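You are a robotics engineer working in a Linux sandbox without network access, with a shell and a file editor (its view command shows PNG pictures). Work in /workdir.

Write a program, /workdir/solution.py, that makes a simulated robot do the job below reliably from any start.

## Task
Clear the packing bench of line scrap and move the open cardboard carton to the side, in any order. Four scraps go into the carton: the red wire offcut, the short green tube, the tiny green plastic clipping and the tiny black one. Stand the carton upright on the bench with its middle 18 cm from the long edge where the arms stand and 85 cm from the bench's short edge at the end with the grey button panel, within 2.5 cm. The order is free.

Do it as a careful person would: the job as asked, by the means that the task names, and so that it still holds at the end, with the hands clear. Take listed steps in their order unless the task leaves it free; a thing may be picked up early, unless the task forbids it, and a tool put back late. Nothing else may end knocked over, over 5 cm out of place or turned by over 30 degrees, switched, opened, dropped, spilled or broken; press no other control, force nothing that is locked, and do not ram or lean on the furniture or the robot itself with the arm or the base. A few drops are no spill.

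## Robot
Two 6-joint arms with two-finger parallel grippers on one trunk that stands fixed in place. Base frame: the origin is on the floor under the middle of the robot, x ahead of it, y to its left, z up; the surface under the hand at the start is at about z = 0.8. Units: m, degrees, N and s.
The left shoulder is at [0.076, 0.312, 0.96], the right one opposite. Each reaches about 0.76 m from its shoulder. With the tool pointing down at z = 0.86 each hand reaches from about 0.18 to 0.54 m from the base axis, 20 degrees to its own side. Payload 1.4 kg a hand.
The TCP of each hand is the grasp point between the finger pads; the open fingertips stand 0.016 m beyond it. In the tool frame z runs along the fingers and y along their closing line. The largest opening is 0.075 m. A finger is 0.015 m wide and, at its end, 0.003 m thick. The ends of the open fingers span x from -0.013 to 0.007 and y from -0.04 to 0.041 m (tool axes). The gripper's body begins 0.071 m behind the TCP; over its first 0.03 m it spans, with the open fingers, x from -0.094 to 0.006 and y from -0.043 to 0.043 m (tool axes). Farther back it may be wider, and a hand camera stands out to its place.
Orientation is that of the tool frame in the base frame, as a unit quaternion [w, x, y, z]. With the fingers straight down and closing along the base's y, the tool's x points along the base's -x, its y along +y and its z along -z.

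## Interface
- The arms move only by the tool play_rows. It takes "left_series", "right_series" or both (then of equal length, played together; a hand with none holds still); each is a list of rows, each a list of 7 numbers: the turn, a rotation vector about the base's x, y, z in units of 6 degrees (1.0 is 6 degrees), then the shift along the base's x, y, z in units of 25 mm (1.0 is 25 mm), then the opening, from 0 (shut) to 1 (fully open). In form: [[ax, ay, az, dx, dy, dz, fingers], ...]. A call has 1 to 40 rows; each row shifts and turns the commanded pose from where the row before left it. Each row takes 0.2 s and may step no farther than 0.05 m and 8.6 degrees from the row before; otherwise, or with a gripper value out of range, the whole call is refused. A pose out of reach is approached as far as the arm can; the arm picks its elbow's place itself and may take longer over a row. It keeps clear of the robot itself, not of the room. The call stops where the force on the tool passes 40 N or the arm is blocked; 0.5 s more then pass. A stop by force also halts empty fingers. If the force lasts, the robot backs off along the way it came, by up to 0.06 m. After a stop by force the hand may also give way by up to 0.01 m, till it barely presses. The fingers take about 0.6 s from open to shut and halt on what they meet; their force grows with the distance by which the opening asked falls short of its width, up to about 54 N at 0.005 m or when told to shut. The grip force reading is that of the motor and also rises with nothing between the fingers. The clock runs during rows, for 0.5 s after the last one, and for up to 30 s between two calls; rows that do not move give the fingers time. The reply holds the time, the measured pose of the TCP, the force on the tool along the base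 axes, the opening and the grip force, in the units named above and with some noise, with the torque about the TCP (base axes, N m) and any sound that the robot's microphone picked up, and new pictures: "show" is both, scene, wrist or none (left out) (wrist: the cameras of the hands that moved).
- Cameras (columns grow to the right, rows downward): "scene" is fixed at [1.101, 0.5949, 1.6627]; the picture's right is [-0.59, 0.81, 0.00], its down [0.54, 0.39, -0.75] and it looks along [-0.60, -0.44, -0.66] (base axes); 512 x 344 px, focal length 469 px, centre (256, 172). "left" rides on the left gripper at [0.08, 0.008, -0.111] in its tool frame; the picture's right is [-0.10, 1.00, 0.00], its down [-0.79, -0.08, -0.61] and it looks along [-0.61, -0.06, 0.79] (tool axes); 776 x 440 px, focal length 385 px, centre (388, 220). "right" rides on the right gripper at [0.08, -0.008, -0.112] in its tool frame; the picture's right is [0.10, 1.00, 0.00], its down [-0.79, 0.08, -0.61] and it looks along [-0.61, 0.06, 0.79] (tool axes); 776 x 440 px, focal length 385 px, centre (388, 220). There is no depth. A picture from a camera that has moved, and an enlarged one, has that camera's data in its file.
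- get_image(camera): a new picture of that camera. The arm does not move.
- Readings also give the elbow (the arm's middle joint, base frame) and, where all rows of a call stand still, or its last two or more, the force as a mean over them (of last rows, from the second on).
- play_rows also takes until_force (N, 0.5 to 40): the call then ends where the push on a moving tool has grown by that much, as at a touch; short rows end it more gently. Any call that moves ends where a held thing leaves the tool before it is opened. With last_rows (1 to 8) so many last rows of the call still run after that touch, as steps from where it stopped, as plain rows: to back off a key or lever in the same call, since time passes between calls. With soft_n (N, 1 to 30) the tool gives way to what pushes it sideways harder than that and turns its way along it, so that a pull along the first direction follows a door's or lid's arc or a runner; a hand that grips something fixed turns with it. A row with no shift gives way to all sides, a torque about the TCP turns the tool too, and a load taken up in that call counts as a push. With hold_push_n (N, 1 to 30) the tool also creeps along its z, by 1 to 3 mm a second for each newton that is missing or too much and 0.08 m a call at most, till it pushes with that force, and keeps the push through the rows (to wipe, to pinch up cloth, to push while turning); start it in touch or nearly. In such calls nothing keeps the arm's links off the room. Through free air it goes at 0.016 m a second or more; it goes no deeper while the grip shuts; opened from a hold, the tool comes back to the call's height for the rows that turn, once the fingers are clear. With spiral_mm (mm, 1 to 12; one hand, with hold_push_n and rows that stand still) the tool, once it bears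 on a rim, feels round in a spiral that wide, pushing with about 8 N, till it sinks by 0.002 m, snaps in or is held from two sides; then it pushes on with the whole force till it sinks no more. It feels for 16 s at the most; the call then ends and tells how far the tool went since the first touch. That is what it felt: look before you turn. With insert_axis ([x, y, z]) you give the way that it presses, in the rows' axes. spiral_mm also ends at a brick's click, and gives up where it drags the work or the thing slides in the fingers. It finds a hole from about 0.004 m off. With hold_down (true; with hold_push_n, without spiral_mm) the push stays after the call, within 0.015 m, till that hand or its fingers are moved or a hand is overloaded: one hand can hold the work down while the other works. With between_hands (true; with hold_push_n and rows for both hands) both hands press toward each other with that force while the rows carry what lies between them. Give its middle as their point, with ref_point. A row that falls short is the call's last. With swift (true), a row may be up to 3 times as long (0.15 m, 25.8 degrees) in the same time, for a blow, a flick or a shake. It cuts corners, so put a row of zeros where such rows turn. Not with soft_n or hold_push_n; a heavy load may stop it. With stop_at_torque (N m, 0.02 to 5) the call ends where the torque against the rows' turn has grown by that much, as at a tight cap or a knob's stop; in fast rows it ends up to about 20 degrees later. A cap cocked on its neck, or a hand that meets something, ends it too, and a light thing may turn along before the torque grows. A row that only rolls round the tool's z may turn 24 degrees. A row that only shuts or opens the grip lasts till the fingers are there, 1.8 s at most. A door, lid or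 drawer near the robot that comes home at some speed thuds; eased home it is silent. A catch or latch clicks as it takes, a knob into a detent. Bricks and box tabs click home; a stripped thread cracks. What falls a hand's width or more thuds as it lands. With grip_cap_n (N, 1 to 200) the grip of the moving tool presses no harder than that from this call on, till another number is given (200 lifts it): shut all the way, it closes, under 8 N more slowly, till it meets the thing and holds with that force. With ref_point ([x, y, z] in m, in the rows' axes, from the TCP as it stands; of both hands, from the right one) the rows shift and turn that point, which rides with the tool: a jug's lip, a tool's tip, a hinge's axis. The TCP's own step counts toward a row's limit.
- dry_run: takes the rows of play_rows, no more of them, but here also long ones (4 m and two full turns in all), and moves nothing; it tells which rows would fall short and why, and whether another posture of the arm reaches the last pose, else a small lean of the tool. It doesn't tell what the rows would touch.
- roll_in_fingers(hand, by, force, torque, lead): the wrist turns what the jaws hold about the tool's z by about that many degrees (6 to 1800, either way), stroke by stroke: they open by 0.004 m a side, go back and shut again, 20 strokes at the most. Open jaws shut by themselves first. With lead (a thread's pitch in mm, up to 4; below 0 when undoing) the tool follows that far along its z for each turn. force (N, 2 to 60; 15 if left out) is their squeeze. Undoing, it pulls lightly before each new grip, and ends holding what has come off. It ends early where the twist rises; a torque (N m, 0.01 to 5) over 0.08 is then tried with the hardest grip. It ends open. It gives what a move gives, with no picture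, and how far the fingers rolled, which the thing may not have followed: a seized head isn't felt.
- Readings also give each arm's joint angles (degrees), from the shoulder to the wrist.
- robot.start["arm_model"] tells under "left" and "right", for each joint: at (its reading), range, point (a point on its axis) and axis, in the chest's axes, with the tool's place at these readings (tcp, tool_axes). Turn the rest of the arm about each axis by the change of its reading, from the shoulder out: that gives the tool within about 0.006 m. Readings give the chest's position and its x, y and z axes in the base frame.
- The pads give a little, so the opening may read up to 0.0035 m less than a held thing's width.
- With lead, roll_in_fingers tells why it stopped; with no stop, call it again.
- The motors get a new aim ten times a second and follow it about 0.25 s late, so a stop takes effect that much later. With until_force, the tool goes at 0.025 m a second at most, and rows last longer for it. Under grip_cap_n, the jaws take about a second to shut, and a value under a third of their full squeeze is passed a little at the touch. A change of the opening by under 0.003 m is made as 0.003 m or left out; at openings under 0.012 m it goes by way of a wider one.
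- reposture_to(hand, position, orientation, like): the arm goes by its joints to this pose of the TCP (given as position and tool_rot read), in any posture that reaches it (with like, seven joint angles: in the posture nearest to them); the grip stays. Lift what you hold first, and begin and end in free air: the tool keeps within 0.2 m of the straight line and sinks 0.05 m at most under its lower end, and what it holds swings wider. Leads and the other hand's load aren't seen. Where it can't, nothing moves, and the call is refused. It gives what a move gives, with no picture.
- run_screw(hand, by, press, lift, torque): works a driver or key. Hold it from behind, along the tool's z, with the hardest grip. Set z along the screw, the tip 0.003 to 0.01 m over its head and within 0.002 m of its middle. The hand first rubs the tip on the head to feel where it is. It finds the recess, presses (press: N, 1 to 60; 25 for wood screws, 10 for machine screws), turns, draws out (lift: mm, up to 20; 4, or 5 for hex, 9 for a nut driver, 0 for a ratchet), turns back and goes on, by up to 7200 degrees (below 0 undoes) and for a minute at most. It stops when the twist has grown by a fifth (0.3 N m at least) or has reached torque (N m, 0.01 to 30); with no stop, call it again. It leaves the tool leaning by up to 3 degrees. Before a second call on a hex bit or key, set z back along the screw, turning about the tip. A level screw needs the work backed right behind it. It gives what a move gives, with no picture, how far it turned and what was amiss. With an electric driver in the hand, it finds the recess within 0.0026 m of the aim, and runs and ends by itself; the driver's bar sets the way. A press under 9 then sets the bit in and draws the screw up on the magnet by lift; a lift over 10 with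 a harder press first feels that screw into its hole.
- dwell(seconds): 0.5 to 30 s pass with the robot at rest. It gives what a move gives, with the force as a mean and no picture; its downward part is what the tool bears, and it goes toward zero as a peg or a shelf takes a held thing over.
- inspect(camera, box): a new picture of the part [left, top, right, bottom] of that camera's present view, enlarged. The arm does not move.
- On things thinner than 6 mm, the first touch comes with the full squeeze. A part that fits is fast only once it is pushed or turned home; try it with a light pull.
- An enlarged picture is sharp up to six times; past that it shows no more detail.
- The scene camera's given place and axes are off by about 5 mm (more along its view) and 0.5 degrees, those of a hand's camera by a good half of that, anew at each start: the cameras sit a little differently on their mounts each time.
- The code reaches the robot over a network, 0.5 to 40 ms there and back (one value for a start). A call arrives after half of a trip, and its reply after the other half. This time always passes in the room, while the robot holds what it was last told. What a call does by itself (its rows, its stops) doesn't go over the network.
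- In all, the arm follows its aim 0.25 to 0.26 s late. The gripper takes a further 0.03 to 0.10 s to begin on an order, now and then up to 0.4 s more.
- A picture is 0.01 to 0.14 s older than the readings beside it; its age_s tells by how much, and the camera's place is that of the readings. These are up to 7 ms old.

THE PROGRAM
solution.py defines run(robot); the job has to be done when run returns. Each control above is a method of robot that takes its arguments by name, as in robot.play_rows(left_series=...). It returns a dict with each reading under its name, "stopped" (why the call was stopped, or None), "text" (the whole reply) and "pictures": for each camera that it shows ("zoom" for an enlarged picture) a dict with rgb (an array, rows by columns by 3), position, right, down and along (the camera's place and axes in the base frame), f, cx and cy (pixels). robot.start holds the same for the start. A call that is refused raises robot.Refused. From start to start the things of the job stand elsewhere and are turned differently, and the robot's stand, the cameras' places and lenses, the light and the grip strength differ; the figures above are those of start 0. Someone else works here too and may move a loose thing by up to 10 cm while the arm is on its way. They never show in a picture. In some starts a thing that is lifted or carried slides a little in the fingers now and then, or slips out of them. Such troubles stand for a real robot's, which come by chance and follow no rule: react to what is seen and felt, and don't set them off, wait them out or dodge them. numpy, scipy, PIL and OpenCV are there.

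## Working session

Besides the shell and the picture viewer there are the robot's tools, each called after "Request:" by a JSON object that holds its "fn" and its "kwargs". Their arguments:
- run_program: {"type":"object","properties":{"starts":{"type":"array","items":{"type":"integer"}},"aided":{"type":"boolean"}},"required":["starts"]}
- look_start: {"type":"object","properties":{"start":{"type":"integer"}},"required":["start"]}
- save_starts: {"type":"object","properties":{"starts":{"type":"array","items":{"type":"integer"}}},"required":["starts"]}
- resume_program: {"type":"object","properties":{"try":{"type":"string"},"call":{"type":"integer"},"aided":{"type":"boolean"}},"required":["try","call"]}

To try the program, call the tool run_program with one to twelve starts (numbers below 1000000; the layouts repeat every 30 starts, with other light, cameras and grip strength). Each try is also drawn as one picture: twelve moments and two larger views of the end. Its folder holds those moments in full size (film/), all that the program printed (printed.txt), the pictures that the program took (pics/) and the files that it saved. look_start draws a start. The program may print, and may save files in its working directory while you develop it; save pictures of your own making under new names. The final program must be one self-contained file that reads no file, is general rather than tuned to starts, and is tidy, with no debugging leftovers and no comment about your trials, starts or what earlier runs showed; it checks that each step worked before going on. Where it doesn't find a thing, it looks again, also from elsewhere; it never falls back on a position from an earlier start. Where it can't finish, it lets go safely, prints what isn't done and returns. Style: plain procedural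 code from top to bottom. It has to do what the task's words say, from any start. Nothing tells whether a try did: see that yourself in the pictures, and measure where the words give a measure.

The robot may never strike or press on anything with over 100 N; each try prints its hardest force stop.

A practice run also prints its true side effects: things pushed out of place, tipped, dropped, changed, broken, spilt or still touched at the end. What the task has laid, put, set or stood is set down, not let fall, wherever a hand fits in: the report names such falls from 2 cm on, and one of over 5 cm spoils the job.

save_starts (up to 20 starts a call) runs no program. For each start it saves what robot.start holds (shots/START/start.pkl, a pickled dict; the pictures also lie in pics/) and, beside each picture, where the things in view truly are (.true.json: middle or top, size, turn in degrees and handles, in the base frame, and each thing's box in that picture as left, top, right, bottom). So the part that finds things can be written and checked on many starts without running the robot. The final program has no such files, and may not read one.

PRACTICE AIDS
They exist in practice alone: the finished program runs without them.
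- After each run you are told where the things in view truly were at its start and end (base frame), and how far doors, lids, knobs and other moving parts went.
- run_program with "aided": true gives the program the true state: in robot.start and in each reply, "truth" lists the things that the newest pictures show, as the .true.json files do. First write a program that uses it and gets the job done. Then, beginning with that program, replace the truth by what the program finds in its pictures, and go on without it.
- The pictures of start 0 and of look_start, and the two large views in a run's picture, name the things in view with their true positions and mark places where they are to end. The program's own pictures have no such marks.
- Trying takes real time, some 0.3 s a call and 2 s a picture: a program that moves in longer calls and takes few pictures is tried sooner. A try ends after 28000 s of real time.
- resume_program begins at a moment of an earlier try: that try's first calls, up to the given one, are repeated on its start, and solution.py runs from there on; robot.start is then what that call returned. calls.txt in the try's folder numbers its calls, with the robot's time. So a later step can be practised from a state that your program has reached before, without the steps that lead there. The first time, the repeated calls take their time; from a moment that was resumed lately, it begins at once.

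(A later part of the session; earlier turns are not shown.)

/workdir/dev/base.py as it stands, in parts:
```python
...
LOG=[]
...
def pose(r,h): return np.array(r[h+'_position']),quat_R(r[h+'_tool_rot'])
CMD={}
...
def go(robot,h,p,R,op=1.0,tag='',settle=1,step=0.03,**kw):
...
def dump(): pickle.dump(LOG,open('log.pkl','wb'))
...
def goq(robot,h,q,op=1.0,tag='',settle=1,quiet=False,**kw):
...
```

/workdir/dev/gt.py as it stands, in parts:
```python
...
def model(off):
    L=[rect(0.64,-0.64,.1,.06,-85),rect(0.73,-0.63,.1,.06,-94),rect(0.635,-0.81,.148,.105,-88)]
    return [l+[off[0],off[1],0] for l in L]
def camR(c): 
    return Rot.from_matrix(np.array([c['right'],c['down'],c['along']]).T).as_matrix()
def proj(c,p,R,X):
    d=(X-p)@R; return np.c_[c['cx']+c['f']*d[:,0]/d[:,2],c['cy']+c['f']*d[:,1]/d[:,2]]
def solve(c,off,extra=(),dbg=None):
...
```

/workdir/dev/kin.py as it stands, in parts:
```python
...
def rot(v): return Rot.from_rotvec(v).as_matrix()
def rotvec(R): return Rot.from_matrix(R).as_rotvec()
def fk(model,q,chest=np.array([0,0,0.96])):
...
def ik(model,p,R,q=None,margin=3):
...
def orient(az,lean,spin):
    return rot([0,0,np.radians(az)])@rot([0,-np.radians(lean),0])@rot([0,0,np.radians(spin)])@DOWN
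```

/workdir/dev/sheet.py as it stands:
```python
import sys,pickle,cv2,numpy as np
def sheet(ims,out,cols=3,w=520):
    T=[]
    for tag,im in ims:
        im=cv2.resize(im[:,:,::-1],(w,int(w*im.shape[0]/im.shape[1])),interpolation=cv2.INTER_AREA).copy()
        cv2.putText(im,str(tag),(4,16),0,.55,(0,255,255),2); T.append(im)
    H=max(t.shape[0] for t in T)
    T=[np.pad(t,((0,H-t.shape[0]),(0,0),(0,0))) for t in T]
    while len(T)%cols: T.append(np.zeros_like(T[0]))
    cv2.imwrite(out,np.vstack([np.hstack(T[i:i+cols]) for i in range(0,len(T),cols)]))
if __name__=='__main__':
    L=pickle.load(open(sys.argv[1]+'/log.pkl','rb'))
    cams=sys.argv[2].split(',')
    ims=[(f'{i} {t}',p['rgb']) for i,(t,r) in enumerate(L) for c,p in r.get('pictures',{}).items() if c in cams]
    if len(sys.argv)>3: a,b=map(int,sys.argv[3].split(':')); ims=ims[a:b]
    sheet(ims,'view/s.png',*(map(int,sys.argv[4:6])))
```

```bash
cd /workdir; cat > dev/fit.py <<'E'
import sys,pickle,numpy as np
sys.path.insert(0,'dev')
from kin import *
from scipy.optimize import least_squares
np.set_printoptions(linewidth=200,suppress=True,precision=2)
IDX=[0,1,3,4,5,6]
def torque(m,q):
    p,R,ax,pts=fk(m,q)
    coms=[((pts[1]+pts[3])/2,1.4,1),((pts[3]+pts[4])/2,1.0,3),((pts[4]+pts[5])/2,.45,4),(pts[6],.4,5),(p+R@[-.03,0,-.085],.7,6)]
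    return np.array([sum(ms*9.81*np.cross(c-pts[j],[0,0,-1])@ax[j] for c,ms,k in coms if k>=j) for j in range(7)])
for d in sys.argv[1:]:
    L=pickle.load(open(d+'/log.pkl','rb')); m=L[0][1]['arm_model']['right']
    B=pickle.load(open(d+'/ba.pkl','rb'))
    prev=[m['at']]+[b[0] for b in B[:-1]]
    B=[(*b,np.sign(np.array(b[0])-pv)) for b,pv in zip(B,prev) if b[5]>=30]
    F0=[fk(m,b[0]) for b in B]; TQ=np.array([torque(m,b[0]) for b in B])
    def res(x,use):
        x=x*use; out=[]
        for b,f0,tq in zip(B,F0,TQ):
            q=np.array(b[0]); dq=np.zeros(7); dq[IDX]=x[:6]; dq[[1,3,4,5]]+=x[18:22]*tq[[1,3,4,5]]; dq[IDX]+=x[22:28]*b[-1][IDX]; dq[IDX]+=x[28:34]*np.radians(q-m['at'])[IDX]; dq[[5,6]]+=x[34:36]*np.tanh(tq[[5,6]]/.03)
            p,R=fk(m,q+dq)[:2]
            cp=f0[1].T@(b[1]-f0[0])+x[6:9]/1000; cR=f0[1].T@b[2]@rot(np.radians(x[9:12]))
            G=rot(np.radians(x[15:18])); o=np.array([.06,-.3,.92])
            pp=G@(p+R@cp-o)+o+x[12:15]/1000; RR=G@R@cR
            out+=[*((pp-b[3])*1000),*(np.degrees(rotvec(RR@b[4].T))*7)]
        return np.r_[out,x[:6]/3,x[6:9]/3,x[9:12]/.3,x[12:15]/4,x[15:18]/.5,x[18:]/2]
    print(d,len(B),'tq range',TQ.min(0),TQ.max(0))
    for name,sel in (('offs',[(0,6)]),('+mount',[(0,12)]),('+base',[(0,18)]),('+grav',[(0,22)]),('+dir',[(0,28)]),('+gain',[(0,22),(28,34)]),('+lash',[(0,22),(34,36)]),('all',[(0,36)])):
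        use=np.zeros(36)
        for a,b in sel: use[a:b]=1
        o=least_squares(res,np.zeros(36),args=(use,),max_nfev=6); r=o.fun[:6*len(B)].reshape(-1,6)
        print(name,'rms mm',np.sqrt((r[:,:3]**2).mean(0)),'deg',np.sqrt((r[:,3:]**2).mean(0))/7,'\n     ',*[o.x[a:b] for a,b in ((0,6),(6,9),(9,12),(12,15),(15,18),(18,22),(22,28),(28,34),(34,36)) if use[a]])
E
python3 dev/fit.py runs/005_start18 runs/005_start22 >/tmp/o & python3 dev/fit.py runs/005_start4; wait; cat /tmp/o
```

```text
runs/005_start4 44 tq range [ 0.    0.46  0.    5.22  0.34 -0.33 -0.06] [ 0.   11.23  0.    6.14  1.07  0.33  0.06]
offs rms mm [4.33 4.36 6.48] deg [0.33 0.36 0.17] 
      [ 1.33  2.84 -0.33  1.58 -0.48 -0.39]
+mount rms mm [3.09 3.37 3.8 ] deg [0.31 0.31 0.15] 
      [ 1.27  1.02 -1.32  4.55 -0.55 -0.42] [-5.2   0.09 16.52] [-0.17 -0.08 -0.06]
+base rms mm [0.77 0.78 0.77] deg [0.16 0.1  0.13] 
      [-0.04 -0.37  0.87  4.59 -0.97 -1.63] [-2.94 -0.52  3.1 ] [-0.16 -0.13 -0.11] [ 20.44  -0.94 -11.89] [-0.27 -0.77  0.  ]
+grav rms mm [0.8  0.83 0.71] deg [0.08 0.07 0.13] 
      [-0.05 -0.57  1.33  4.32 -1.05 -1.61] [-2.89 -0.49  3.58] [-0.09 -0.13 -0.11] [ 21.1   -1.63 -11.2 ] [-0.48 -0.97  0.  ] [ 0.04 -0.03  0.25  0.81]
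+dir rms mm [0.76 0.71 0.72] deg [0.08 0.07 0.07] 
      [-0.08 -0.42  0.95  4.44 -1.03 -1.64] [-2.94 -0.49  3.17] [-0.08 -0.13 -0.11] [ 21.09  -1.38 -11.99] [-0.49 -1.05  0.  ] [0.04 0.01 0.21 0.95] [-0.12 -0.03 -0.02 -0.01 -0.02 -0.03]
+gain rms mm [0.72 0.65 0.7 ] deg [0.08 0.07 0.12] 
      [-0.21  0.19  0.35  4.7  -1.1  -1.59] [-2.86 -0.57  2.89] [-0.11 -0.14 -0.12] [ 21.08  -1.82 -12.78] [-0.55 -1.   -0.  ] [-0.04  0.1  -0.06  0.42] [-0.3   0.35 -0.33 -0.39 -0.33 -0.04]
+lash rms mm [0.8  0.83 0.71] deg [0.08 0.07 0.12] 
      [-0.05 -0.55  1.37  4.32 -1.05 -1.61] [-2.86 -0.5   3.66] [-0.09 -0.13 -0.11] [ 21.19  -1.66 -11.09] [-0.49 -1.    0.  ] [ 0.04 -0.04  0.25  0.37] [0.08 0.04]
all rms mm [0.67 0.61 0.71] deg [0.07 0.07 0.06] 
      [-0.1   0.06  0.33  4.72 -1.07 -1.62] [-2.95 -0.52  2.69] [-0.11 -0.14 -0.12] [ 21.21  -1.75 -13.18] [-0.54 -1.06  0.  ] [-0.02  0.1  -0.02  0.14] [-0.11 -0.02  0.   -0.01 -0.02 -0.02] [-0.07  0.22 -0.33 -0.36 -0.24 -0.06] [ 0.08 -0.05]
runs/005_start18 43 tq range [ 0.    0.46  0.    4.94  0.36 -0.33 -0.06] [ 0.   11.21  0.    6.14  1.06  0.33  0.06]
offs rms mm [3.46 1.41 2.15] deg [0.38 0.24 0.14] 
      [ 0.79 -1.94  4.51 -3.75  1.96 -1.39]
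+mount rms mm [2.94 1.62 1.96] deg [0.37 0.22 0.14] 
      [ 1.05 -1.95  4.17 -3.33  2.23 -1.14] [ 0.99 -1.85  1.75] [-0.1   0.16  0.14]
+base rms mm [0.84 1.02 0.77] deg [0.13 0.11 0.12] 
      [ 0.46  0.04  0.39 -0.19  2.46 -1.93] [-0.48 -1.75  0.2 ] [-0.01  0.13  0.13] [  1.47   5.78 -16.82] [-0.17 -1.64  0.01]
+grav rms mm [0.9  1.03 0.75] deg [0.08 0.07 0.12] 
      [ 0.45 -0.21  0.85 -0.42  2.41 -1.91] [-0.46 -1.71  0.59] [0.04 0.13 0.12] [  2.07   5.25 -16.5 ] [-0.3  -1.77  0.01] [ 0.03 -0.05  0.31  0.49]
+dir rms mm [0.7  0.76 0.69] deg [0.06 0.07 0.06] 
      [ 0.45 -0.06  0.73 -0.36  2.45 -1.94] [-0.51 -1.71  0.4 ] [0.04 0.13 0.12] [  2.     5.5  -17.06] [-0.3  -1.84  0.01] [ 0.03 -0.05  0.31  0.57] [-0.13 -0.06 -0.06 -0.04 -0.04 -0.05]
+gain rms mm [0.68 0.78 0.57] deg [0.08 0.06 0.1 ] 
      [ 0.27 -0.34  0.5  -0.03  2.37 -1.87] [-0.42 -1.81 -0.3 ] [-0.02  0.11  0.11] [  2.22   4.77 -18.01] [-0.39 -1.8   0.01] [ 0.04 -0.01 -0.11 -0.56] [-0.4  -0.49 -0.48 -0.58 -0.78 -0.07]
+lash rms mm [0.89 1.02 0.75] deg [0.08 0.07 0.11] 
      [ 0.45 -0.2   0.89 -0.41  2.41 -1.91] [-0.39 -1.72  0.69] [0.03 0.13 0.12] [  2.15   5.24 -16.36] [-0.31 -1.78  0.01] [ 0.03 -0.06  0.31  0.29] [0.03 0.07]
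all rms mm [0.55 0.61 0.55] deg [0.06 0.06 0.06] 
      [ 0.45 -0.33  0.57  0.03  2.41 -1.88] [-0.54 -1.76 -0.26] [-0.05  0.11  0.11] [  2.34   4.82 -18.38] [-0.35 -1.82  0.01] [ 0.04 -0.03 -0.05 -0.88] [-0.12 -0.05 -0.03 -0.03 -0.04 -0.03] [-0.06 -0.43 -0.44 -0.54 -0.83 -0.04] [0.02 0.01]
runs/005_start22 45 tq range [ 0.    0.47  0.    4.86  0.36 -0.33 -0.06] [ 0.   11.25  0.    6.14  1.07  0.33  0.06]
offs rms mm [3.22 4.39 2.53] deg [0.43 0.25 0.17] 
      [-0.76 -1.51  4.27 -5.72 -1.46  0.77]
+mount rms mm [3.19 2.3  2.51] deg [0.42 0.2  0.14] 
      [-1.05 -2.12  4.65 -5.24 -1.7   0.5 ] [-4.02  2.13  2.81] [-0.31 -0.16 -0.13]
+base rms mm [0.66 0.86 0.67] deg [0.16 0.11 0.13] 
      [-0.36  0.25  0.62 -2.12 -0.97  0.87] [-5.86  3.56  4.89] [-0.24 -0.14 -0.17] [ -6.25  -0.5  -13.6 ] [-0.37 -1.62 -0.01]
+grav rms mm [0.77 0.88 0.62] deg [0.09 0.06 0.13] 
      [-0.38 -0.03  0.72 -2.32 -1.03  0.9 ] [-5.83  3.59  5.45] [-0.17 -0.13 -0.17] [ -5.6   -1.14 -13.17] [-0.55 -1.78 -0.01] [0.04 0.02 0.26 0.69]
+dir rms mm [0.61 0.61 0.57] deg [0.07 0.05 0.05] 
      [-0.39  0.18  0.51 -2.25 -1.03  0.89] [-5.9   3.58  5.2 ] [-0.17 -0.13 -0.17] [ -5.81  -0.97 -13.65] [-0.6  -1.87 -0.01] [0.04 0.03 0.22 0.77] [-0.14 -0.04 -0.06 -0.02 -0.06 -0.03]
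+gain rms mm [0.55 0.63 0.48] deg [0.08 0.05 0.1 ] 
      [-0.6  -0.7   0.67 -2.17 -1.11  0.94] [-5.74  3.47  4.36] [-0.14 -0.14 -0.17] [ -5.7   -1.45 -14.33] [-0.67 -1.82 -0.02] [ 0.11  0.01 -0.04  1.21] [-0.43 -0.98 -0.47 -0.47  0.19 -0.05]
+lash rms mm [0.77 0.87 0.63] deg [0.08 0.06 0.13] 
      [-0.38 -0.01  0.78 -2.31 -1.03  0.9 ] [-5.77  3.58  5.54] [-0.18 -0.14 -0.18] [ -5.53  -1.16 -13.03] [-0.56 -1.8  -0.01] [0.04 0.01 0.26 0.4 ] [0.05 0.06]
all rms mm [0.44 0.44 0.5 ] deg [0.06 0.04 0.05] 
      [-0.43 -0.73  0.8  -2.12 -1.08  0.94] [-5.85  3.52  4.3 ] [-0.15 -0.14 -0.18] [ -5.63  -1.53 -14.67] [-0.66 -1.86 -0.01] [ 0.12 -0.01 -0.03  0.95] [-0.12 -0.02 -0.02 -0.02 -0.06 -0.02] [-0.12 -1.   -0.44 -0.47  0.31 -0.02] [0.05 0.  ]
```

```bash
cd /workdir; cat > dev/cal0.py <<'E'
import sys,pickle,cv2,numpy as np,time
sys.path.insert(0,'dev')
from kin import *
from gt import camR,proj,model
from scipy.optimize import least_squares
np.set_printoptions(linewidth=200,suppress=True,precision=2)
IDX=[0,1,3,4,5,6]
SIG=np.array([.4,.4,.6,3,3,3,3,3,3,.25,.25,.25,.1])
def campose(m,r,x,h='right'):
    q=np.array(r[h+'_joint angles']); c=r['pictures'][h]; dq=np.zeros(7); dq[IDX]=x[:6]
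    p0,R0=fk(m,q)[:2]; ps=np.array(m['tcp'])+[0,0,.96]; J=np.array(m['point'][0])
    sh=fk(m,m['at']+dq)[0]-ps
    dq[1]+=x[12]*(np.linalg.norm(p0[:2]-J[:2])-np.linalg.norm(ps[:2]-J[:2]))*10
    p,R=fk(m,q+dq)[:2]
    return p-sh+R@(R0.T@(c['position']-p0)+x[6:9]/1000), R@R0.T@camR(c)@rot(np.radians(x[9:12]))
def rays(c,u):
    v=np.c_[(u-[c['cx'],c['cy']])/c['f'],np.ones(len(u))]; return v/np.linalg.norm(v,axis=1)[:,None]
def calibrate(m,V,F,h='right'):
    bf=cv2.BFMatcher(); I=[];A=[];B=[]
    for i in range(len(V)):
        for j in range(i):
            mm=[a for a,b in bf.knnMatch(F[i][1],F[j][1],k=2) if a.distance<.7*b.distance]
            I+=[(i,j)]*len(mm); A+=[F[i][0][a.queryIdx] for a in mm]; B+=[F[j][0][a.trainIdx] for a in mm]
    I=np.array(I); c=V[0]['pictures'][h]; A=rays(c,np.array(A));B=rays(c,np.array(B))
    def err(x):
        P,R=map(np.array,zip(*[campose(m,r,x,h) for r in V]))
        a=np.einsum('nij,nj->ni',R[I[:,0]],A); b=np.einsum('nij,nj->ni',R[I[:,1]],B); t=P[I[:,1]]-P[I[:,0]]
        na,nb=np.cross(t,a),np.cross(t,b)
        return c['f']*(na*b).sum(1)/np.sqrt((na**2).sum(1)+(nb**2).sum(1))
    x=np.zeros(13)
    for s in (20,10,5,2.5,1.5,1,1,1):
        e=err(x); w=1/(1+(e/s)**2)/s*.5
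        J=np.array([(err(x+d*.01)-e)/.01 for d in np.diag(SIG)]).T*w[:,None]
        H=J.T@J+np.eye(13); x=x-SIG*np.linalg.solve(H,J.T@(e*w)+x/SIG)
    e=err(x)
    return x,(np.abs(e)<1).sum(),len(e),np.median(np.abs(e)),np.sqrt(np.diag(np.linalg.inv(H)))*SIG
if __name__=='__main__':
  for d,off in (('runs/005_start4',(0,.05)),('runs/005_start18',(0,.05)),('runs/005_start22',(-.05,.05))):
    L=pickle.load(open(d+'/log.pkl','rb')); m=L[0][1]['arm_model']['right']
    V=[r for t,r in L if t[0]=='v']; C=[r['pictures']['right'] for r in V]
    sd=np.percentile([c['rgb'].max(2) for c in C],90,axis=0)
    mask=255-cv2.dilate(((sd<110)*255).astype(np.uint8),np.ones((15,15)))
    sift=cv2.SIFT_create(1500,contrastThreshold=0.02,enable_precise_upscale=True); F=[]
    for c in C:
        k,ds=sift.detectAndCompute(cv2.cvtColor(c['rgb'],cv2.COLOR_RGB2GRAY),mask); F.append((np.array([a.pt for a in k])+.5,ds))
    G={g[0]:g for g in pickle.load(open(d+'/gt.pkl','rb'))}
    rng=np.random.default_rng(0)
    for n in (45,10,10,10,7,7):
        s=np.sort(rng.permutation(45)[:n]); t=time.time()
        x,ni,nt,med,sd=calibrate(m,[V[i] for i in s],[F[i] for i in s])
        out=[]
        for l in model(off):
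            X=l.mean(0); M=np.zeros((3,3));b=np.zeros(3)
            for i in range(45):
                g=G.get(f'v{i}')
                if g is None or g[6]<90: continue
                p,R=campose(m,V[i],x); v=R@g[5].T@(X-g[4]); v/=np.linalg.norm(v); k=np.eye(3)-np.outer(v,v); M+=k;b+=k@p
            out.append(((np.linalg.solve(M,b)-X)*1000).round(1))
        print(n,x,ni,nt,'%.2f'%med,*out)
    print('sd',sd)
E
python3 dev/cal0.py
```

```text
45 [-0.   -0.15  0.57  4.71 -1.03 -1.5  -0.5  -0.73  1.3  -0.28 -0.11 -0.19  0.06] 26242 55129 1.12 [ 2.5 -1.  -1.5] [ 4.4 -1.2 -3. ] [ 3.4 -3.2 -2.9]
10 [ 0.   -0.29  0.44  5.12 -1.15 -1.45 -0.3  -0.2  -0.13 -0.34 -0.16 -0.13  0.1 ] 1058 2414 1.34 [ 1.3  0.7 -0.7] [ 2.8  0.4 -2.2] [ 2.  -1.2 -2.7]
10 [ 0.    0.01  0.34  4.9  -1.02 -2.08 -0.54 -1.63 -1.96 -0.2  -0.16 -0.11  0.01] 808 2128 7.97 [ 2.3  0.3 -0.6] [ 4.6  0.8 -2.7] [ 4.3 -2.3 -1.6]
10 [-0.   -0.15  0.42  4.88 -0.97 -1.47 -2.68 -0.1   1.57 -0.06 -0.15 -0.12  0.09] 1513 3030 1.00 [ 1.5 -1.2 -1.6] [ 3.1 -1.6 -3.4] [ 2.4 -3.  -3.4]
7 [-0.   -0.12  0.37  5.08 -0.98 -1.94 -0.51 -1.08  1.02 -0.24 -0.15 -0.11  0.07] 667 1198 0.69 [ 1.8  0.5 -3. ] [ 3.7  0.8 -5. ] [ 3.5 -1.6 -4.1]
7 [-0.    0.04  0.11  4.74 -2.24  0.1  -0.21 -1.13 -0.11 -0.01  0.01  0.02  0.05] 568 1308 1.25 [ 7.3 -3.7 -1.6] [10.2 -5.4 -1.4] [ 5.5 -7.5 -8.3]
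sd [0.4  0.37 0.55 0.58 0.23 0.37 1.05 1.27 1.41 0.12 0.16 0.21 0.05]
45 [-0.    0.16  0.71 -0.49  2.4  -1.84  2.14 -1.91 -1.05 -0.09  0.14  0.15  0.1 ] 23828 39916 0.70 [-3.1 -2.2 -3.1] [-1.  -3.3 -6.1] [-4.2 -3.9 -4. ]
10 [-0.   -0.18  0.37  0.27  2.27 -1.67  3.   -1.73 -0.65 -0.23  0.15  0.12  0.15] 917 1617 0.76 [-4.9 -0.4 -3.1] [-3.2 -1.5 -5.8] [-6.4 -1.2 -4.3]
10 [-0.    0.01  0.52 -0.22  2.38 -2.03  1.75 -1.98 -1.55 -0.03  0.14  0.13  0.08] 916 1517 0.61 [-3.2 -1.4 -2.7] [-1.1 -2.2 -5.7] [-3.8 -3.2 -3.3]
10 [ 0.    0.16  0.09  0.37  2.41 -1.73  1.54 -1.07 -0.23 -0.13  0.12  0.09  0.15] 1512 2257 0.62 [-6.2 -0.6 -3.1] [-4.9 -1.8 -6.2] [-7.7 -1.  -4.2]
7 [-0.    0.    0.29  0.1   2.39 -2.05  2.31 -2.   -0.57 -0.04  0.13  0.12  0.11] 717 924 0.39 [-3.8 -1.3 -4.3] [-1.7 -2.  -7.5] [-4.5 -2.9 -4.9]
7 [-0.    0.04 -0.02 -0.01  1.49 -0.44  1.91 -0.42 -1.66  0.01  0.16  0.13  0.12] 495 955 0.97 [ 0.1 -2.8 -0.5] [ 2.7 -5.1 -1.8] [-3.1 -4.9 -4.9]
sd [0.4  0.38 0.52 0.55 0.22 0.36 1.45 1.07 1.64 0.15 0.16 0.2  0.06]
45 [-0.   -0.01  1.01 -2.47 -1.08  0.96 -3.9   3.16  3.41 -0.21 -0.14 -0.16  0.13] 33124 63183 0.90 [ 2.2  0.1 -0.8] [ 5.3  0.1 -4. ] [ 4.1 -1.6 -2.3]
10 [-0.   -0.1   0.53 -1.73 -1.16  1.02 -2.78  3.07  2.75 -0.34 -0.14 -0.15  0.16] 1344 2734 1.04 [ 0.2  1.8 -0.8] [ 3.   1.8 -3.9] [ 1.9  0.4 -2.6]
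10 [-0.   -0.03  0.42 -1.92 -1.11  0.36 -5.01  2.83  0.02 -0.1  -0.12 -0.13  0.05] 1303 2394 0.79 [1.1 1.8 2. ] [ 4.4  2.6 -1.5] [ 4.8 -0.4  1. ]
10 [ 0.   -0.01  0.38 -1.66 -0.87  1.03 -5.46  3.55  3.87 -0.11 -0.14 -0.16  0.18] 1943 3318 0.71 [-1.   0.5 -0.7] [ 1.5  0.1 -4.4] [ 0.3 -0.1 -2.1]
7 [-0.   -0.01 -0.04 -1.34 -1.06  0.54 -4.12  2.37  1.33 -0.18 -0.09 -0.1   0.13] 896 1374 0.45 [-0.6  1.9  0.6] [ 2.5  2.4 -3. ] [ 2.3  0.3 -0.6]
7 [-0.    0.16 -0.21 -1.7  -1.8   2.21 -1.73  2.3  -0.4  -0.06  0.06  0.02  0.09] 750 1432 0.91 [ 4.7 -0.6 -0.6] [ 9.3 -1.5 -2.3] [ 5.  -5.1 -6. ]
sd [0.4  0.36 0.48 0.48 0.17 0.35 1.05 0.89 1.26 0.11 0.16 0.2  0.05]
```

```bash
cd /workdir; cat > dev/e3.py <<'E'
def zoom(robot,p,half=70,tag='zoom'):
    c=robot.start['pictures']['scene']; d=p-c['position']
    u=c['cx']+c['f']*(d@c['right'])/(d@c['along']); v=c['cy']+c['f']*(d@c['down'])/(d@c['along'])
    r=robot.inspect(camera='scene',box=[int(max(0,u-half*1.49)),int(max(0,v-half)),int(min(512,u+half*1.49)),int(min(344,v+half))]); LOG.append((tag,r)); return r
def run(robot):
    s=robot.start; LOG.append(('start',s))
    for h in ('left','right'): CMD[h]=pose(s,h)
    box=[t for t in s['truth'] if t['name'].startswith('open')][0]
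    for h in ('left','right'):
        p,R=CMD[h]; go(robot,h,p+[0,0,0.04],R,tag='up')
    go(robot,'left',[0.2,0.62,1.03],orient(65,25,0),tag='away')
    h='right'; C=s['pictures']['scene']['position']
    p=np.array([0.42,-0.42,0.93])
    go(robot,h,p,orient(0,0,0),tag='a')
    zoom(robot,np.array(box['centre']),85,'box')
    z=np.array([0,0,-1.]); v=C-p-[0,0,.1]; v/=np.linalg.norm(v); z=z-v*(z@v); z/=np.linalg.norm(z)
    m=s['arm_model'][h]
    for name,R0 in (('side',np.array([np.cross(v,z),v,z]).T),('front',np.array([-v,np.cross(z,-v),z]).T),('side2',np.array([np.cross(-v,z),-v,z]).T)):
        q,e=ik(m,p,R0)
        if e>1e-3: print('no',name); continue
        for op in (1,0.15):
            r=goq(robot,h,q,op=op,tag=name,settle=5,show='wrist')
            zoom(robot,p+R0@[-0.02,0,-0.08],62,name+'z'); LOG[-1][1]['pose']=pose(r,h)
    dump()
E
cat dev/kin.py dev/base.py dev/e3.py > solution.py
```

```text
(no output)
```

Request:
{"fn": "run_program", "kwargs": {"starts": [11,4], "aided": true}}

```text
start 11: the program ran to its end; ended at 22 s after 13 calls; force stops 0; side effects: none; picture: runs/006_start11/film.png
truly, at the start (base frame, m): red wire offcut middle [0.404, 0.457, 0.804], turned -115.0 degrees; open cardboard box middle [0.452, 0.114, 0.89], turned -90.0 degrees; plastic clipping middle [0.509, 0.408, 0.803], turned 52.0 degrees; packing bench top [0.73, 0.025, 0.8], turned -90.0 degrees; green tube offcut middle [0.464, -0.542, 0.804], turned -161.0 degrees; plastic clipping middle [0.544, -0.386, 0.803], turned 22.0 degrees; pen middle [0.63, 0.5, 0.805], turned -96.0 degrees; marker pen middle [0.7, 0.48, 0.809], turned -82.0 degrees; packing tape roll middle [0.66, 0.7, 0.824], turned -90.0 degrees; shipping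 label middle [0.64, -0.64, 0.801], turned -85.0 degrees
truly, at the end (base frame, m): red wire offcut middle [0.404, 0.457, 0.804], turned -115.0 degrees; open cardboard box middle [0.452, 0.114, 0.89], turned -90.0 degrees; plastic clipping middle [0.509, 0.408, 0.803], turned 52.0 degrees; packing bench top [0.73, 0.025, 0.8], turned -90.0 degrees; green tube offcut middle [0.464, -0.542, 0.804], turned -161.0 degrees; plastic clipping middle [0.544, -0.386, 0.803], turned 22.0 degrees; shipping label middle [0.64, -0.64, 0.801], turned -85.0 degrees; tare key middle [0.745, -0.375, 0.85], slid to -0.0 (shut 0.0, open 0.002); shipping label middle [0.73, -0.63, 0.801], turned -94.0 degrees
truly, parts that move: tare key slides from 0 (shut) to 2 (open) mm: -0 at the start, -0 to -0 on the way, -0 at the end
up left cmd [0.378 0.408 0.927] err mm [-2.2 -1.1 -4.3] deg [-0.2  0.8  0. ] F [0.1, -0.3, -2.1] w 0.075 None 1.1
up right cmd [ 0.398 -0.3    0.926] err mm [-1.5  0.7 -6.1] deg [-0.   0.9  0.1] F [0.6, -0.3, -2.0] w 0.075 None 2.3
away left cmd [0.2  0.62 1.03] err mm [-2.3 -3.4  0.4] deg [-0.1  0.5 -0.3] F [-2.0, -2.2, -2.3] w 0.075 None 5.4
a right cmd [ 0.42 -0.42  0.93] err mm [0.1 2.6 2.3] deg [-0.3 -0.2  0.2] F [-5.8, 1.9, -2.1] w 0.075 None 7.1
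side right cmd [ 0.42 -0.42  0.93] err mm [ 0.6  0.2 -4.1] deg [-0.4  0.6  0.3] F [2.7, -1.4, -0.3] None 11.7
side right cmd [ 0.42 -0.42  0.93] err mm [ 0.8  0.3 -3.3] deg [0.1 0.4 0.2] F [1.0, -2.3, -0.1] None 13.8
front right cmd [ 0.42 -0.42  0.93] err mm [ 0.7 -0.1 -3.2] deg [ 0.5  0.4 -0.3] F [2.1, -2.3, 0.0] None 19.6
front right cmd [ 0.42 -0.42  0.93] err mm [ 0.8 -0.1 -3.2] deg [ 0.3  0.3 -0.2] F [1.3, -2.0, 0.9] None 21.8
no side2

start 4: the program ran to its end; ended at 7 s after 5 calls; force stops 0; side effects: none; picture: runs/006_start4/film.png
truly, at the start (base frame, m): red wire offcut middle [0.397, 0.414, 0.804], turned -29.0 degrees; open cardboard box middle [0.611, 0.209, 0.89], turned -90.0 degrees; plastic clipping middle [0.524, 0.488, 0.803], turned -38.0 degrees; packing bench top [0.73, 0.075, 0.8], turned -90.0 degrees; green tube offcut middle [0.38, -0.309, 0.804], turned -16.0 degrees; pen middle [0.63, 0.55, 0.805], turned -96.0 degrees; shipping label middle [0.64, -0.59, 0.801], turned -85.0 degrees; packing tape roll middle [0.66, 0.75, 0.824], turned -90.0 degrees; marker pen middle [0.7, 0.53, 0.809], turned -82.0 degrees; shipping label middle [0.73, -0.58, 0.801], turned -94.0 degrees
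truly, at the end (base frame, m): red wire offcut middle [0.397, 0.414, 0.804], turned -29.0 degrees; open cardboard box middle [0.611, 0.209, 0.89], turned -90.0 degrees; plastic clipping middle [0.524, 0.488, 0.803], turned -38.0 degrees; packing bench top [0.73, 0.075, 0.8], turned -90.0 degrees; green tube offcut middle [0.38, -0.309, 0.804], turned -16.0 degrees; plastic clipping middle [0.624, -0.301, 0.803], turned -40.0 degrees; shipping label middle [0.64, -0.59, 0.801], turned -85.0 degrees; shipping label middle [0.73, -0.58, 0.801], turned -94.0 degrees; job card middle [0.635, -0.76, 0.8], turned -88.0 degrees
up left cmd [0.288 0.572 0.926] err mm [-0.2 -1.7 -4.7] deg [-0.5  0.6 -0.1] F [0.2, -0.2, -0.9] w 0.0751 None 1.2
up right cmd [ 0.398 -0.3    0.924] err mm [-0.5  0.5 -6.4] deg [-0.   0.9  0. ] F [0.5, -0.5, -2.2] w 0.0751 None 2.3
away left cmd [0.2  0.62 1.03] err mm [ 1.6 -2.1 -4.3] deg [-1.   0.4 -0.7] F [1.0, 2.0, 0.6] w 0.0751 None 5.4
a right cmd [ 0.42 -0.42  0.93] err mm [0.2 0.5 1.8] deg [ 0.  -0.5 -0.1] F [-5.6, 2.1, -1.5] w 0.0751 None 7.2
no side
no front
no side2
```

```bash
cd /workdir; cat > dev/hv.py <<'E'
import sys,pickle,cv2,numpy as np
sys.path.insert(0,'dev')
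from gt import *
from sheet import sheet
L=pickle.load(open('runs/006_start11/log.pkl','rb')); ims=[]
for t,r in L:
    if 'pose' in r:
        c=r['pictures']['zoom']; p,R=r['pose']
        im=(255*(c['rgb']/255)**.6).astype(np.uint8); im=cv2.resize(im,None,fx=1.5,fy=1.5,interpolation=cv2.INTER_CUBIC)
        a=0 if t=='sidez' else 1
        for i in np.arange(-.14,.101,.02):
            for k in np.arange(-.18,.021,.02):
                x=np.zeros(3);x[a]=i;x[2]=k
                u=proj(c,c['position'],camR(c),(p+R@x)[None])[0]*1.5
                cv2.circle(im,tuple(int(v) for v in u),2 if abs(i)+abs(k)>1e-6 else 4,(255,0,0) if min(abs(i),abs(k))<1e-6 else (255,255,0),-1)
        ims.append((t,im))
sheet(ims,'view/s.png',2,768)
E
python3 dev/hv.py
```

```text
(no output)
```

View /workdir/view/s.png

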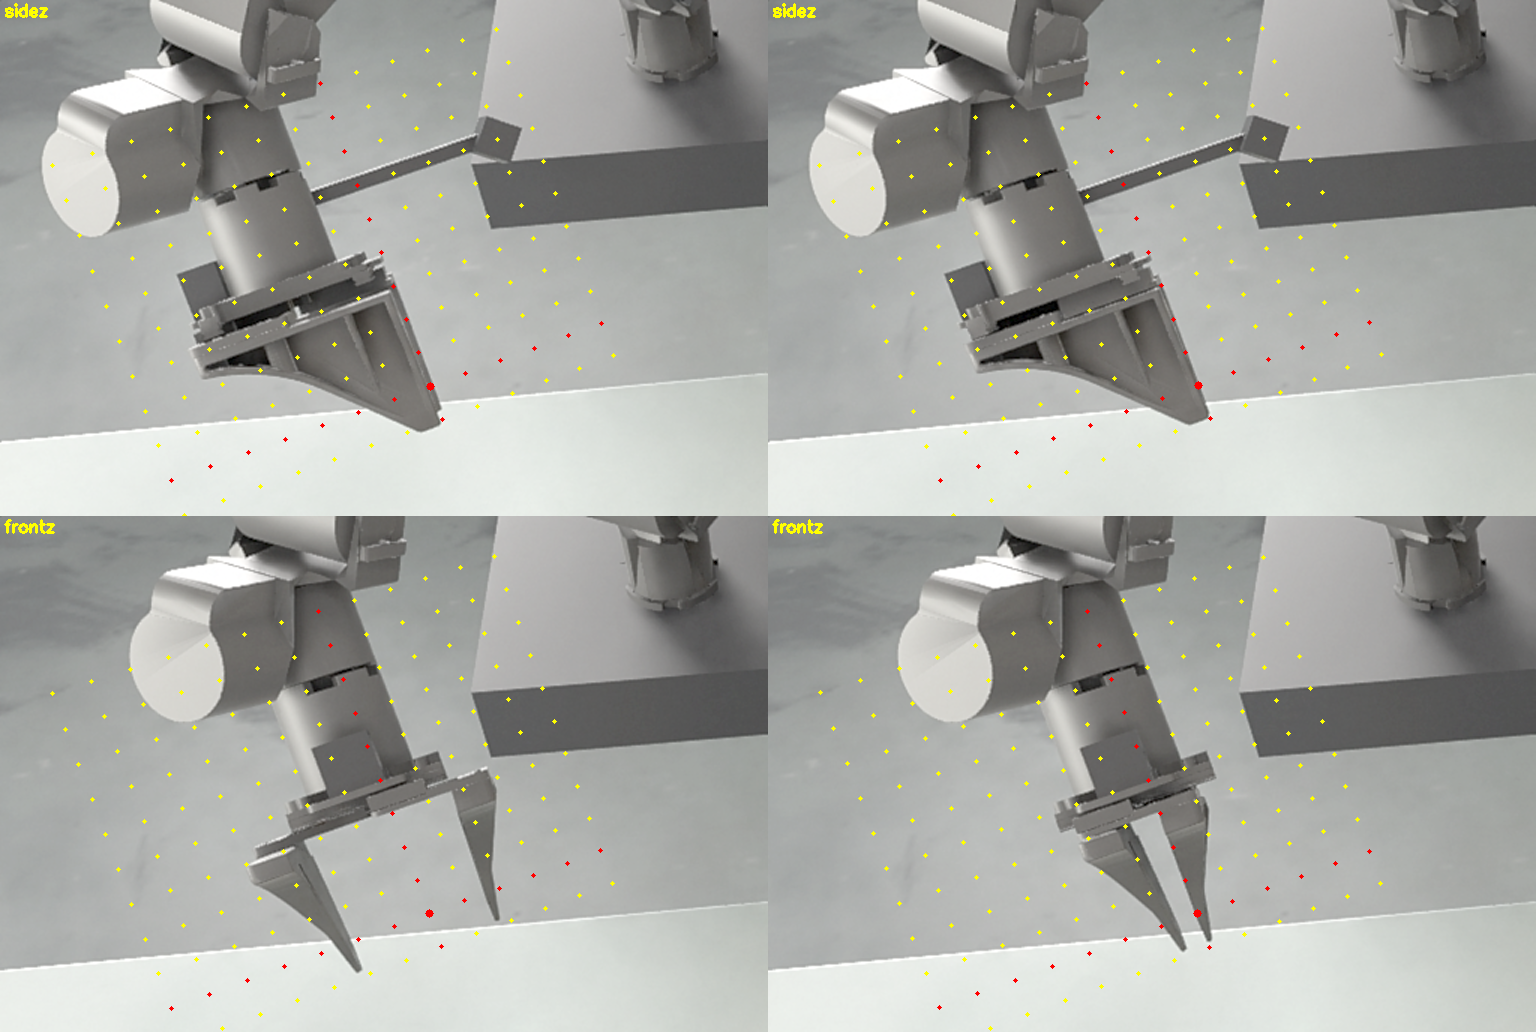

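```bash
cd /workdir; cat > dev/bv.py <<'E'
import sys,pickle,cv2,numpy as np
sys.path.insert(0,'dev')
from gt import *
from sheet import sheet
ims=[]
for d in ('runs/006_start11','runs/006_start4'):
  L=pickle.load(open(d+'/log.pkl','rb'))
  b=[t for t in L[0][1]['truth'] if t['name'].startswith('open')][0]
  for t,r in L:
    if t=='box':
        c=r['pictures']['zoom']
        im=cv2.resize(c['rgb'],None,fx=1.5,fy=1.5,interpolation=cv2.INTER_CUBIC)
        for z in (0.8,0.98):
            X=np.array([[b['centre'][0]+.003+i*.12,b['centre'][1]+.002+j*.16,z] for i,j in((1,1),(1,-1),(-1,-1),(-1,1))])
            for u in proj(c,c['position'],camR(c),X)*1.5: cv2.circle(im,tuple(int(v) for v in u),2,(255,0,0),-1)
        ims.append((t,im))
sheet(ims,'view/s.png',2,768)
E
python3 dev/bv.py
```

```text
(no output)
```

View /workdir/view/s.png

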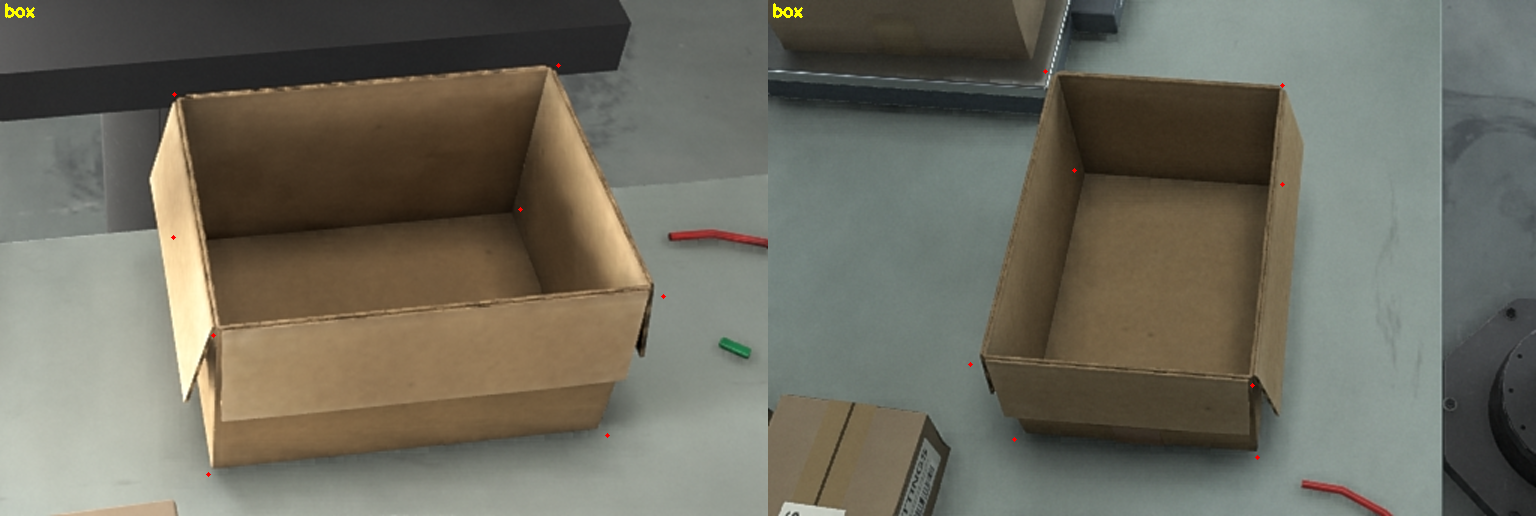

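```bash
cd /workdir; cat > dev/bm.py <<'E'
import sys,pickle,cv2,numpy as np
sys.path.insert(0,'dev')
from gt import *
np.set_printoptions(precision=3,suppress=True)
def bp(c,u,z):
    v=camR(c)@[(u[0]/1.5-c['cx'])/c['f'],(u[1]/1.5-c['cy'])/c['f'],1]; return c['position']+v*(z-c['position'][2])/v[2]
for d,o,rim,bot,fl in (('runs/006_start11',0,[(178,98),(553,67),(652,285),(217,328)],[(213,467),(600,427)],[(151,181),(186,402),(222,421),(627,379),(643,356)]),('runs/006_start4',768,[(1058,73),(1283,87),(1253,378),(982,355)],[(1025,432),(1258,450)],[(1303,146),(1279,415),(1004,417),(1250,428),(991,393)])):
  L=pickle.load(open(d+'/log.pkl','rb'))
  b=np.array([t for t in L[0][1]['truth'] if t['name'].startswith('open')][0]['centre']); b[2]=0
  c=[r for t,r in L if t=='box'][0]['pictures']['zoom']
  f=lambda U,z:np.array([bp(c,(u[0]-o,u[1]),z)-b for u in U])
  print(f(rim,.98),f(rim,.98).mean(0),f(bot,.8),f(fl,.87),f(fl,.88),sep='\n')
E
python3 dev/bm.py; cat > dev/stat.py <<'E'
import json,glob,numpy as np
for s in range(30):
    T={}
    for k in (s,s+30):
      for f in glob.glob(f'shots/{k}/pics/*.true.json'):
        for x in json.load(open(f))['things']:
            if x['name'][:3] in('red','pla','gre','ope'): T[x['name'][:3]+('L' if x['centre'][1]>-.2 else 'R')]=x
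    o=[]
    for k in ('redL','plaL','greR','plaR'):
        if k not in T: o.append(k+' -'.ljust(16)); continue
        c=T[k]['centre']; d=np.array(c[:2])-[.06,.3*np.sign(c[1])]; az=np.degrees(np.arctan2(d[1],d[0]))
        o.append(f"{k} r={np.hypot(*d):.2f} a={(T[k]['yaw']-az+90)%180-90:4.0f}  ")
    print(s,*o)
E
python3 dev/stat.py
```

```text
[[-0.113 -0.156  0.98 ]
 [-0.116  0.157  0.98 ]
 [ 0.113  0.158  0.98 ]
 [ 0.117 -0.155  0.98 ]]
[0.    0.001 0.98 ]
[[ 0.117 -0.153  0.8  ]
 [ 0.115  0.159  0.8  ]]
[[-0.124 -0.177  0.87 ]
 [ 0.102 -0.173  0.87 ]
 [ 0.121 -0.149  0.87 ]
 [ 0.117  0.164  0.87 ]
 [ 0.098  0.183  0.87 ]]
[[-0.115 -0.178  0.88 ]
 [ 0.108 -0.174  0.88 ]
 [ 0.127 -0.15   0.88 ]
 [ 0.124  0.159  0.88 ]
 [ 0.105  0.179  0.88 ]]
[[ 0.11  -0.157  0.98 ]
 [-0.118 -0.156  0.98 ]
 [-0.117  0.156  0.98 ]
 [ 0.115  0.153  0.98 ]]
[-0.002 -0.001  0.98 ]
[[ 0.114  0.154  0.8  ]
 [-0.117  0.154  0.8  ]]
[[-0.139 -0.164  0.87 ]
 [-0.137  0.144  0.87 ]
 [ 0.117  0.166  0.87 ]
 [-0.112  0.159  0.87 ]
 [ 0.135  0.143  0.87 ]]
[[-0.139 -0.157  0.88 ]
 [-0.138  0.148  0.88 ]
 [ 0.114  0.169  0.88 ]
 [-0.112  0.162  0.88 ]
 [ 0.132  0.147  0.88 ]]
0 redL r=0.37 a=  80   plaL r=0.56 a=  63   greR r=0.52 a= -44   plaR r=0.51 a= -38  
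1 redL r=0.45 a=  59   plaL -               greR r=0.45 a= -44   plaR r=0.52 a= -61  
2 redL r=0.56 a=  64   plaL r=0.53 a=  66   greR r=0.60 a=  83   plaR r=0.56 a= -54  
3 redL r=0.49 a=  59   plaL r=0.50 a= -48   greR r=0.40 a= -80   plaR r=0.45 a= -16  
4 redL r=0.36 a= -48   plaL r=0.50 a= -60   greR r=0.32 a= -14   plaR r=0.56 a= -40  
5 redL r=0.32 a= -31   plaL r=0.47 a= -19   greR r=0.53 a= -57   plaR r=0.54 a=  66  
6 redL r=0.43 a=  66   plaL r=0.56 a= -36   greR r=0.30 a=   6   plaR r=0.40 a=  -8  
7 redL r=0.41 a= -27   plaL r=0.54 a= -24   greR r=0.31 a= -31   plaR r=0.44 a= -48  
8 redL r=0.37 a= -88   plaL r=0.48 a=  29   greR r=0.33 a= -35   plaR r=0.52 a=  41  
9 redL r=0.51 a= -41   plaL r=0.49 a=  36   greR r=0.50 a= -48   plaR -              
10 redL r=0.39 a=  42   plaL r=0.50 a=  27   greR r=0.45 a=   7   plaR -              
11 redL r=0.38 a=  40   plaL r=0.46 a=  38   greR r=0.47 a=  50   plaR r=0.49 a=  32  
12 redL r=0.45 a=  70   plaL r=0.46 a=  23   greR r=0.48 a= -51   plaR r=0.59 a=  40  
13 redL r=0.39 a= -39   plaL r=0.49 a=  44   greR r=0.43 a=  73   plaR r=0.35 a=  21  
14 redL r=0.35 a= -12   plaL r=0.48 a= -28   greR r=0.35 a=  21   plaR r=0.53 a=  19  
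15 redL r=0.36 a= -43   plaL r=0.47 a=  39   greR r=0.32 a=  62   plaR r=0.37 a= -79  
16 redL r=0.55 a=  62   plaL r=0.42 a= -42   greR r=0.54 a= -41   plaR -              
17 redL r=0.46 a= -67   plaL -               greR -               plaR -              
18 redL r=0.41 a= -41   plaL -               greR r=0.40 a=  16   plaR r=0.48 a=  26  
19 redL r=0.42 a=  22   plaL r=0.40 a=  74   greR r=0.41 a= -60   plaR r=0.59 a=  78  
20 redL r=0.46 a=  18   plaL r=0.51 a=  -9   greR r=0.46 a= -50   plaR r=0.34 a= -16  
21 redL r=0.38 a= -32   plaL r=0.49 a= -78   greR r=0.40 a=  51   plaR r=0.52 a=  38  
22 redL r=0.37 a= -64   plaL r=0.50 a=  61   greR r=0.37 a=  29   plaR -              
23 redL r=0.53 a=  81   plaL r=0.36 a=  50   greR r=0.46 a= -82   plaR r=0.52 a= -50  
24 redL r=0.40 a= -78   plaL r=0.62 a=  -2   greR r=0.50 a=  28   plaR r=0.44 a= -10  
25 redL r=0.38 a=  -6   plaL -               greR r=0.43 a= -88   plaR r=0.52 a= -49  
26 redL r=0.42 a=  14   plaL r=0.45 a=  87   greR r=0.48 a=  67   plaR r=0.31 a=  82  
27 redL r=0.36 a=  23   plaL r=0.61 a=  26   greR r=0.46 a= -38   plaR r=0.59 a=  22  
28 redL r=0.43 a= -21   plaL -               greR r=0.36 a= -71   plaR r=0.48 a= -25  
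29 redL r=0.50 a= -74   plaL r=0.44 a=  -5   greR r=0.33 a=  56   plaR -              
```

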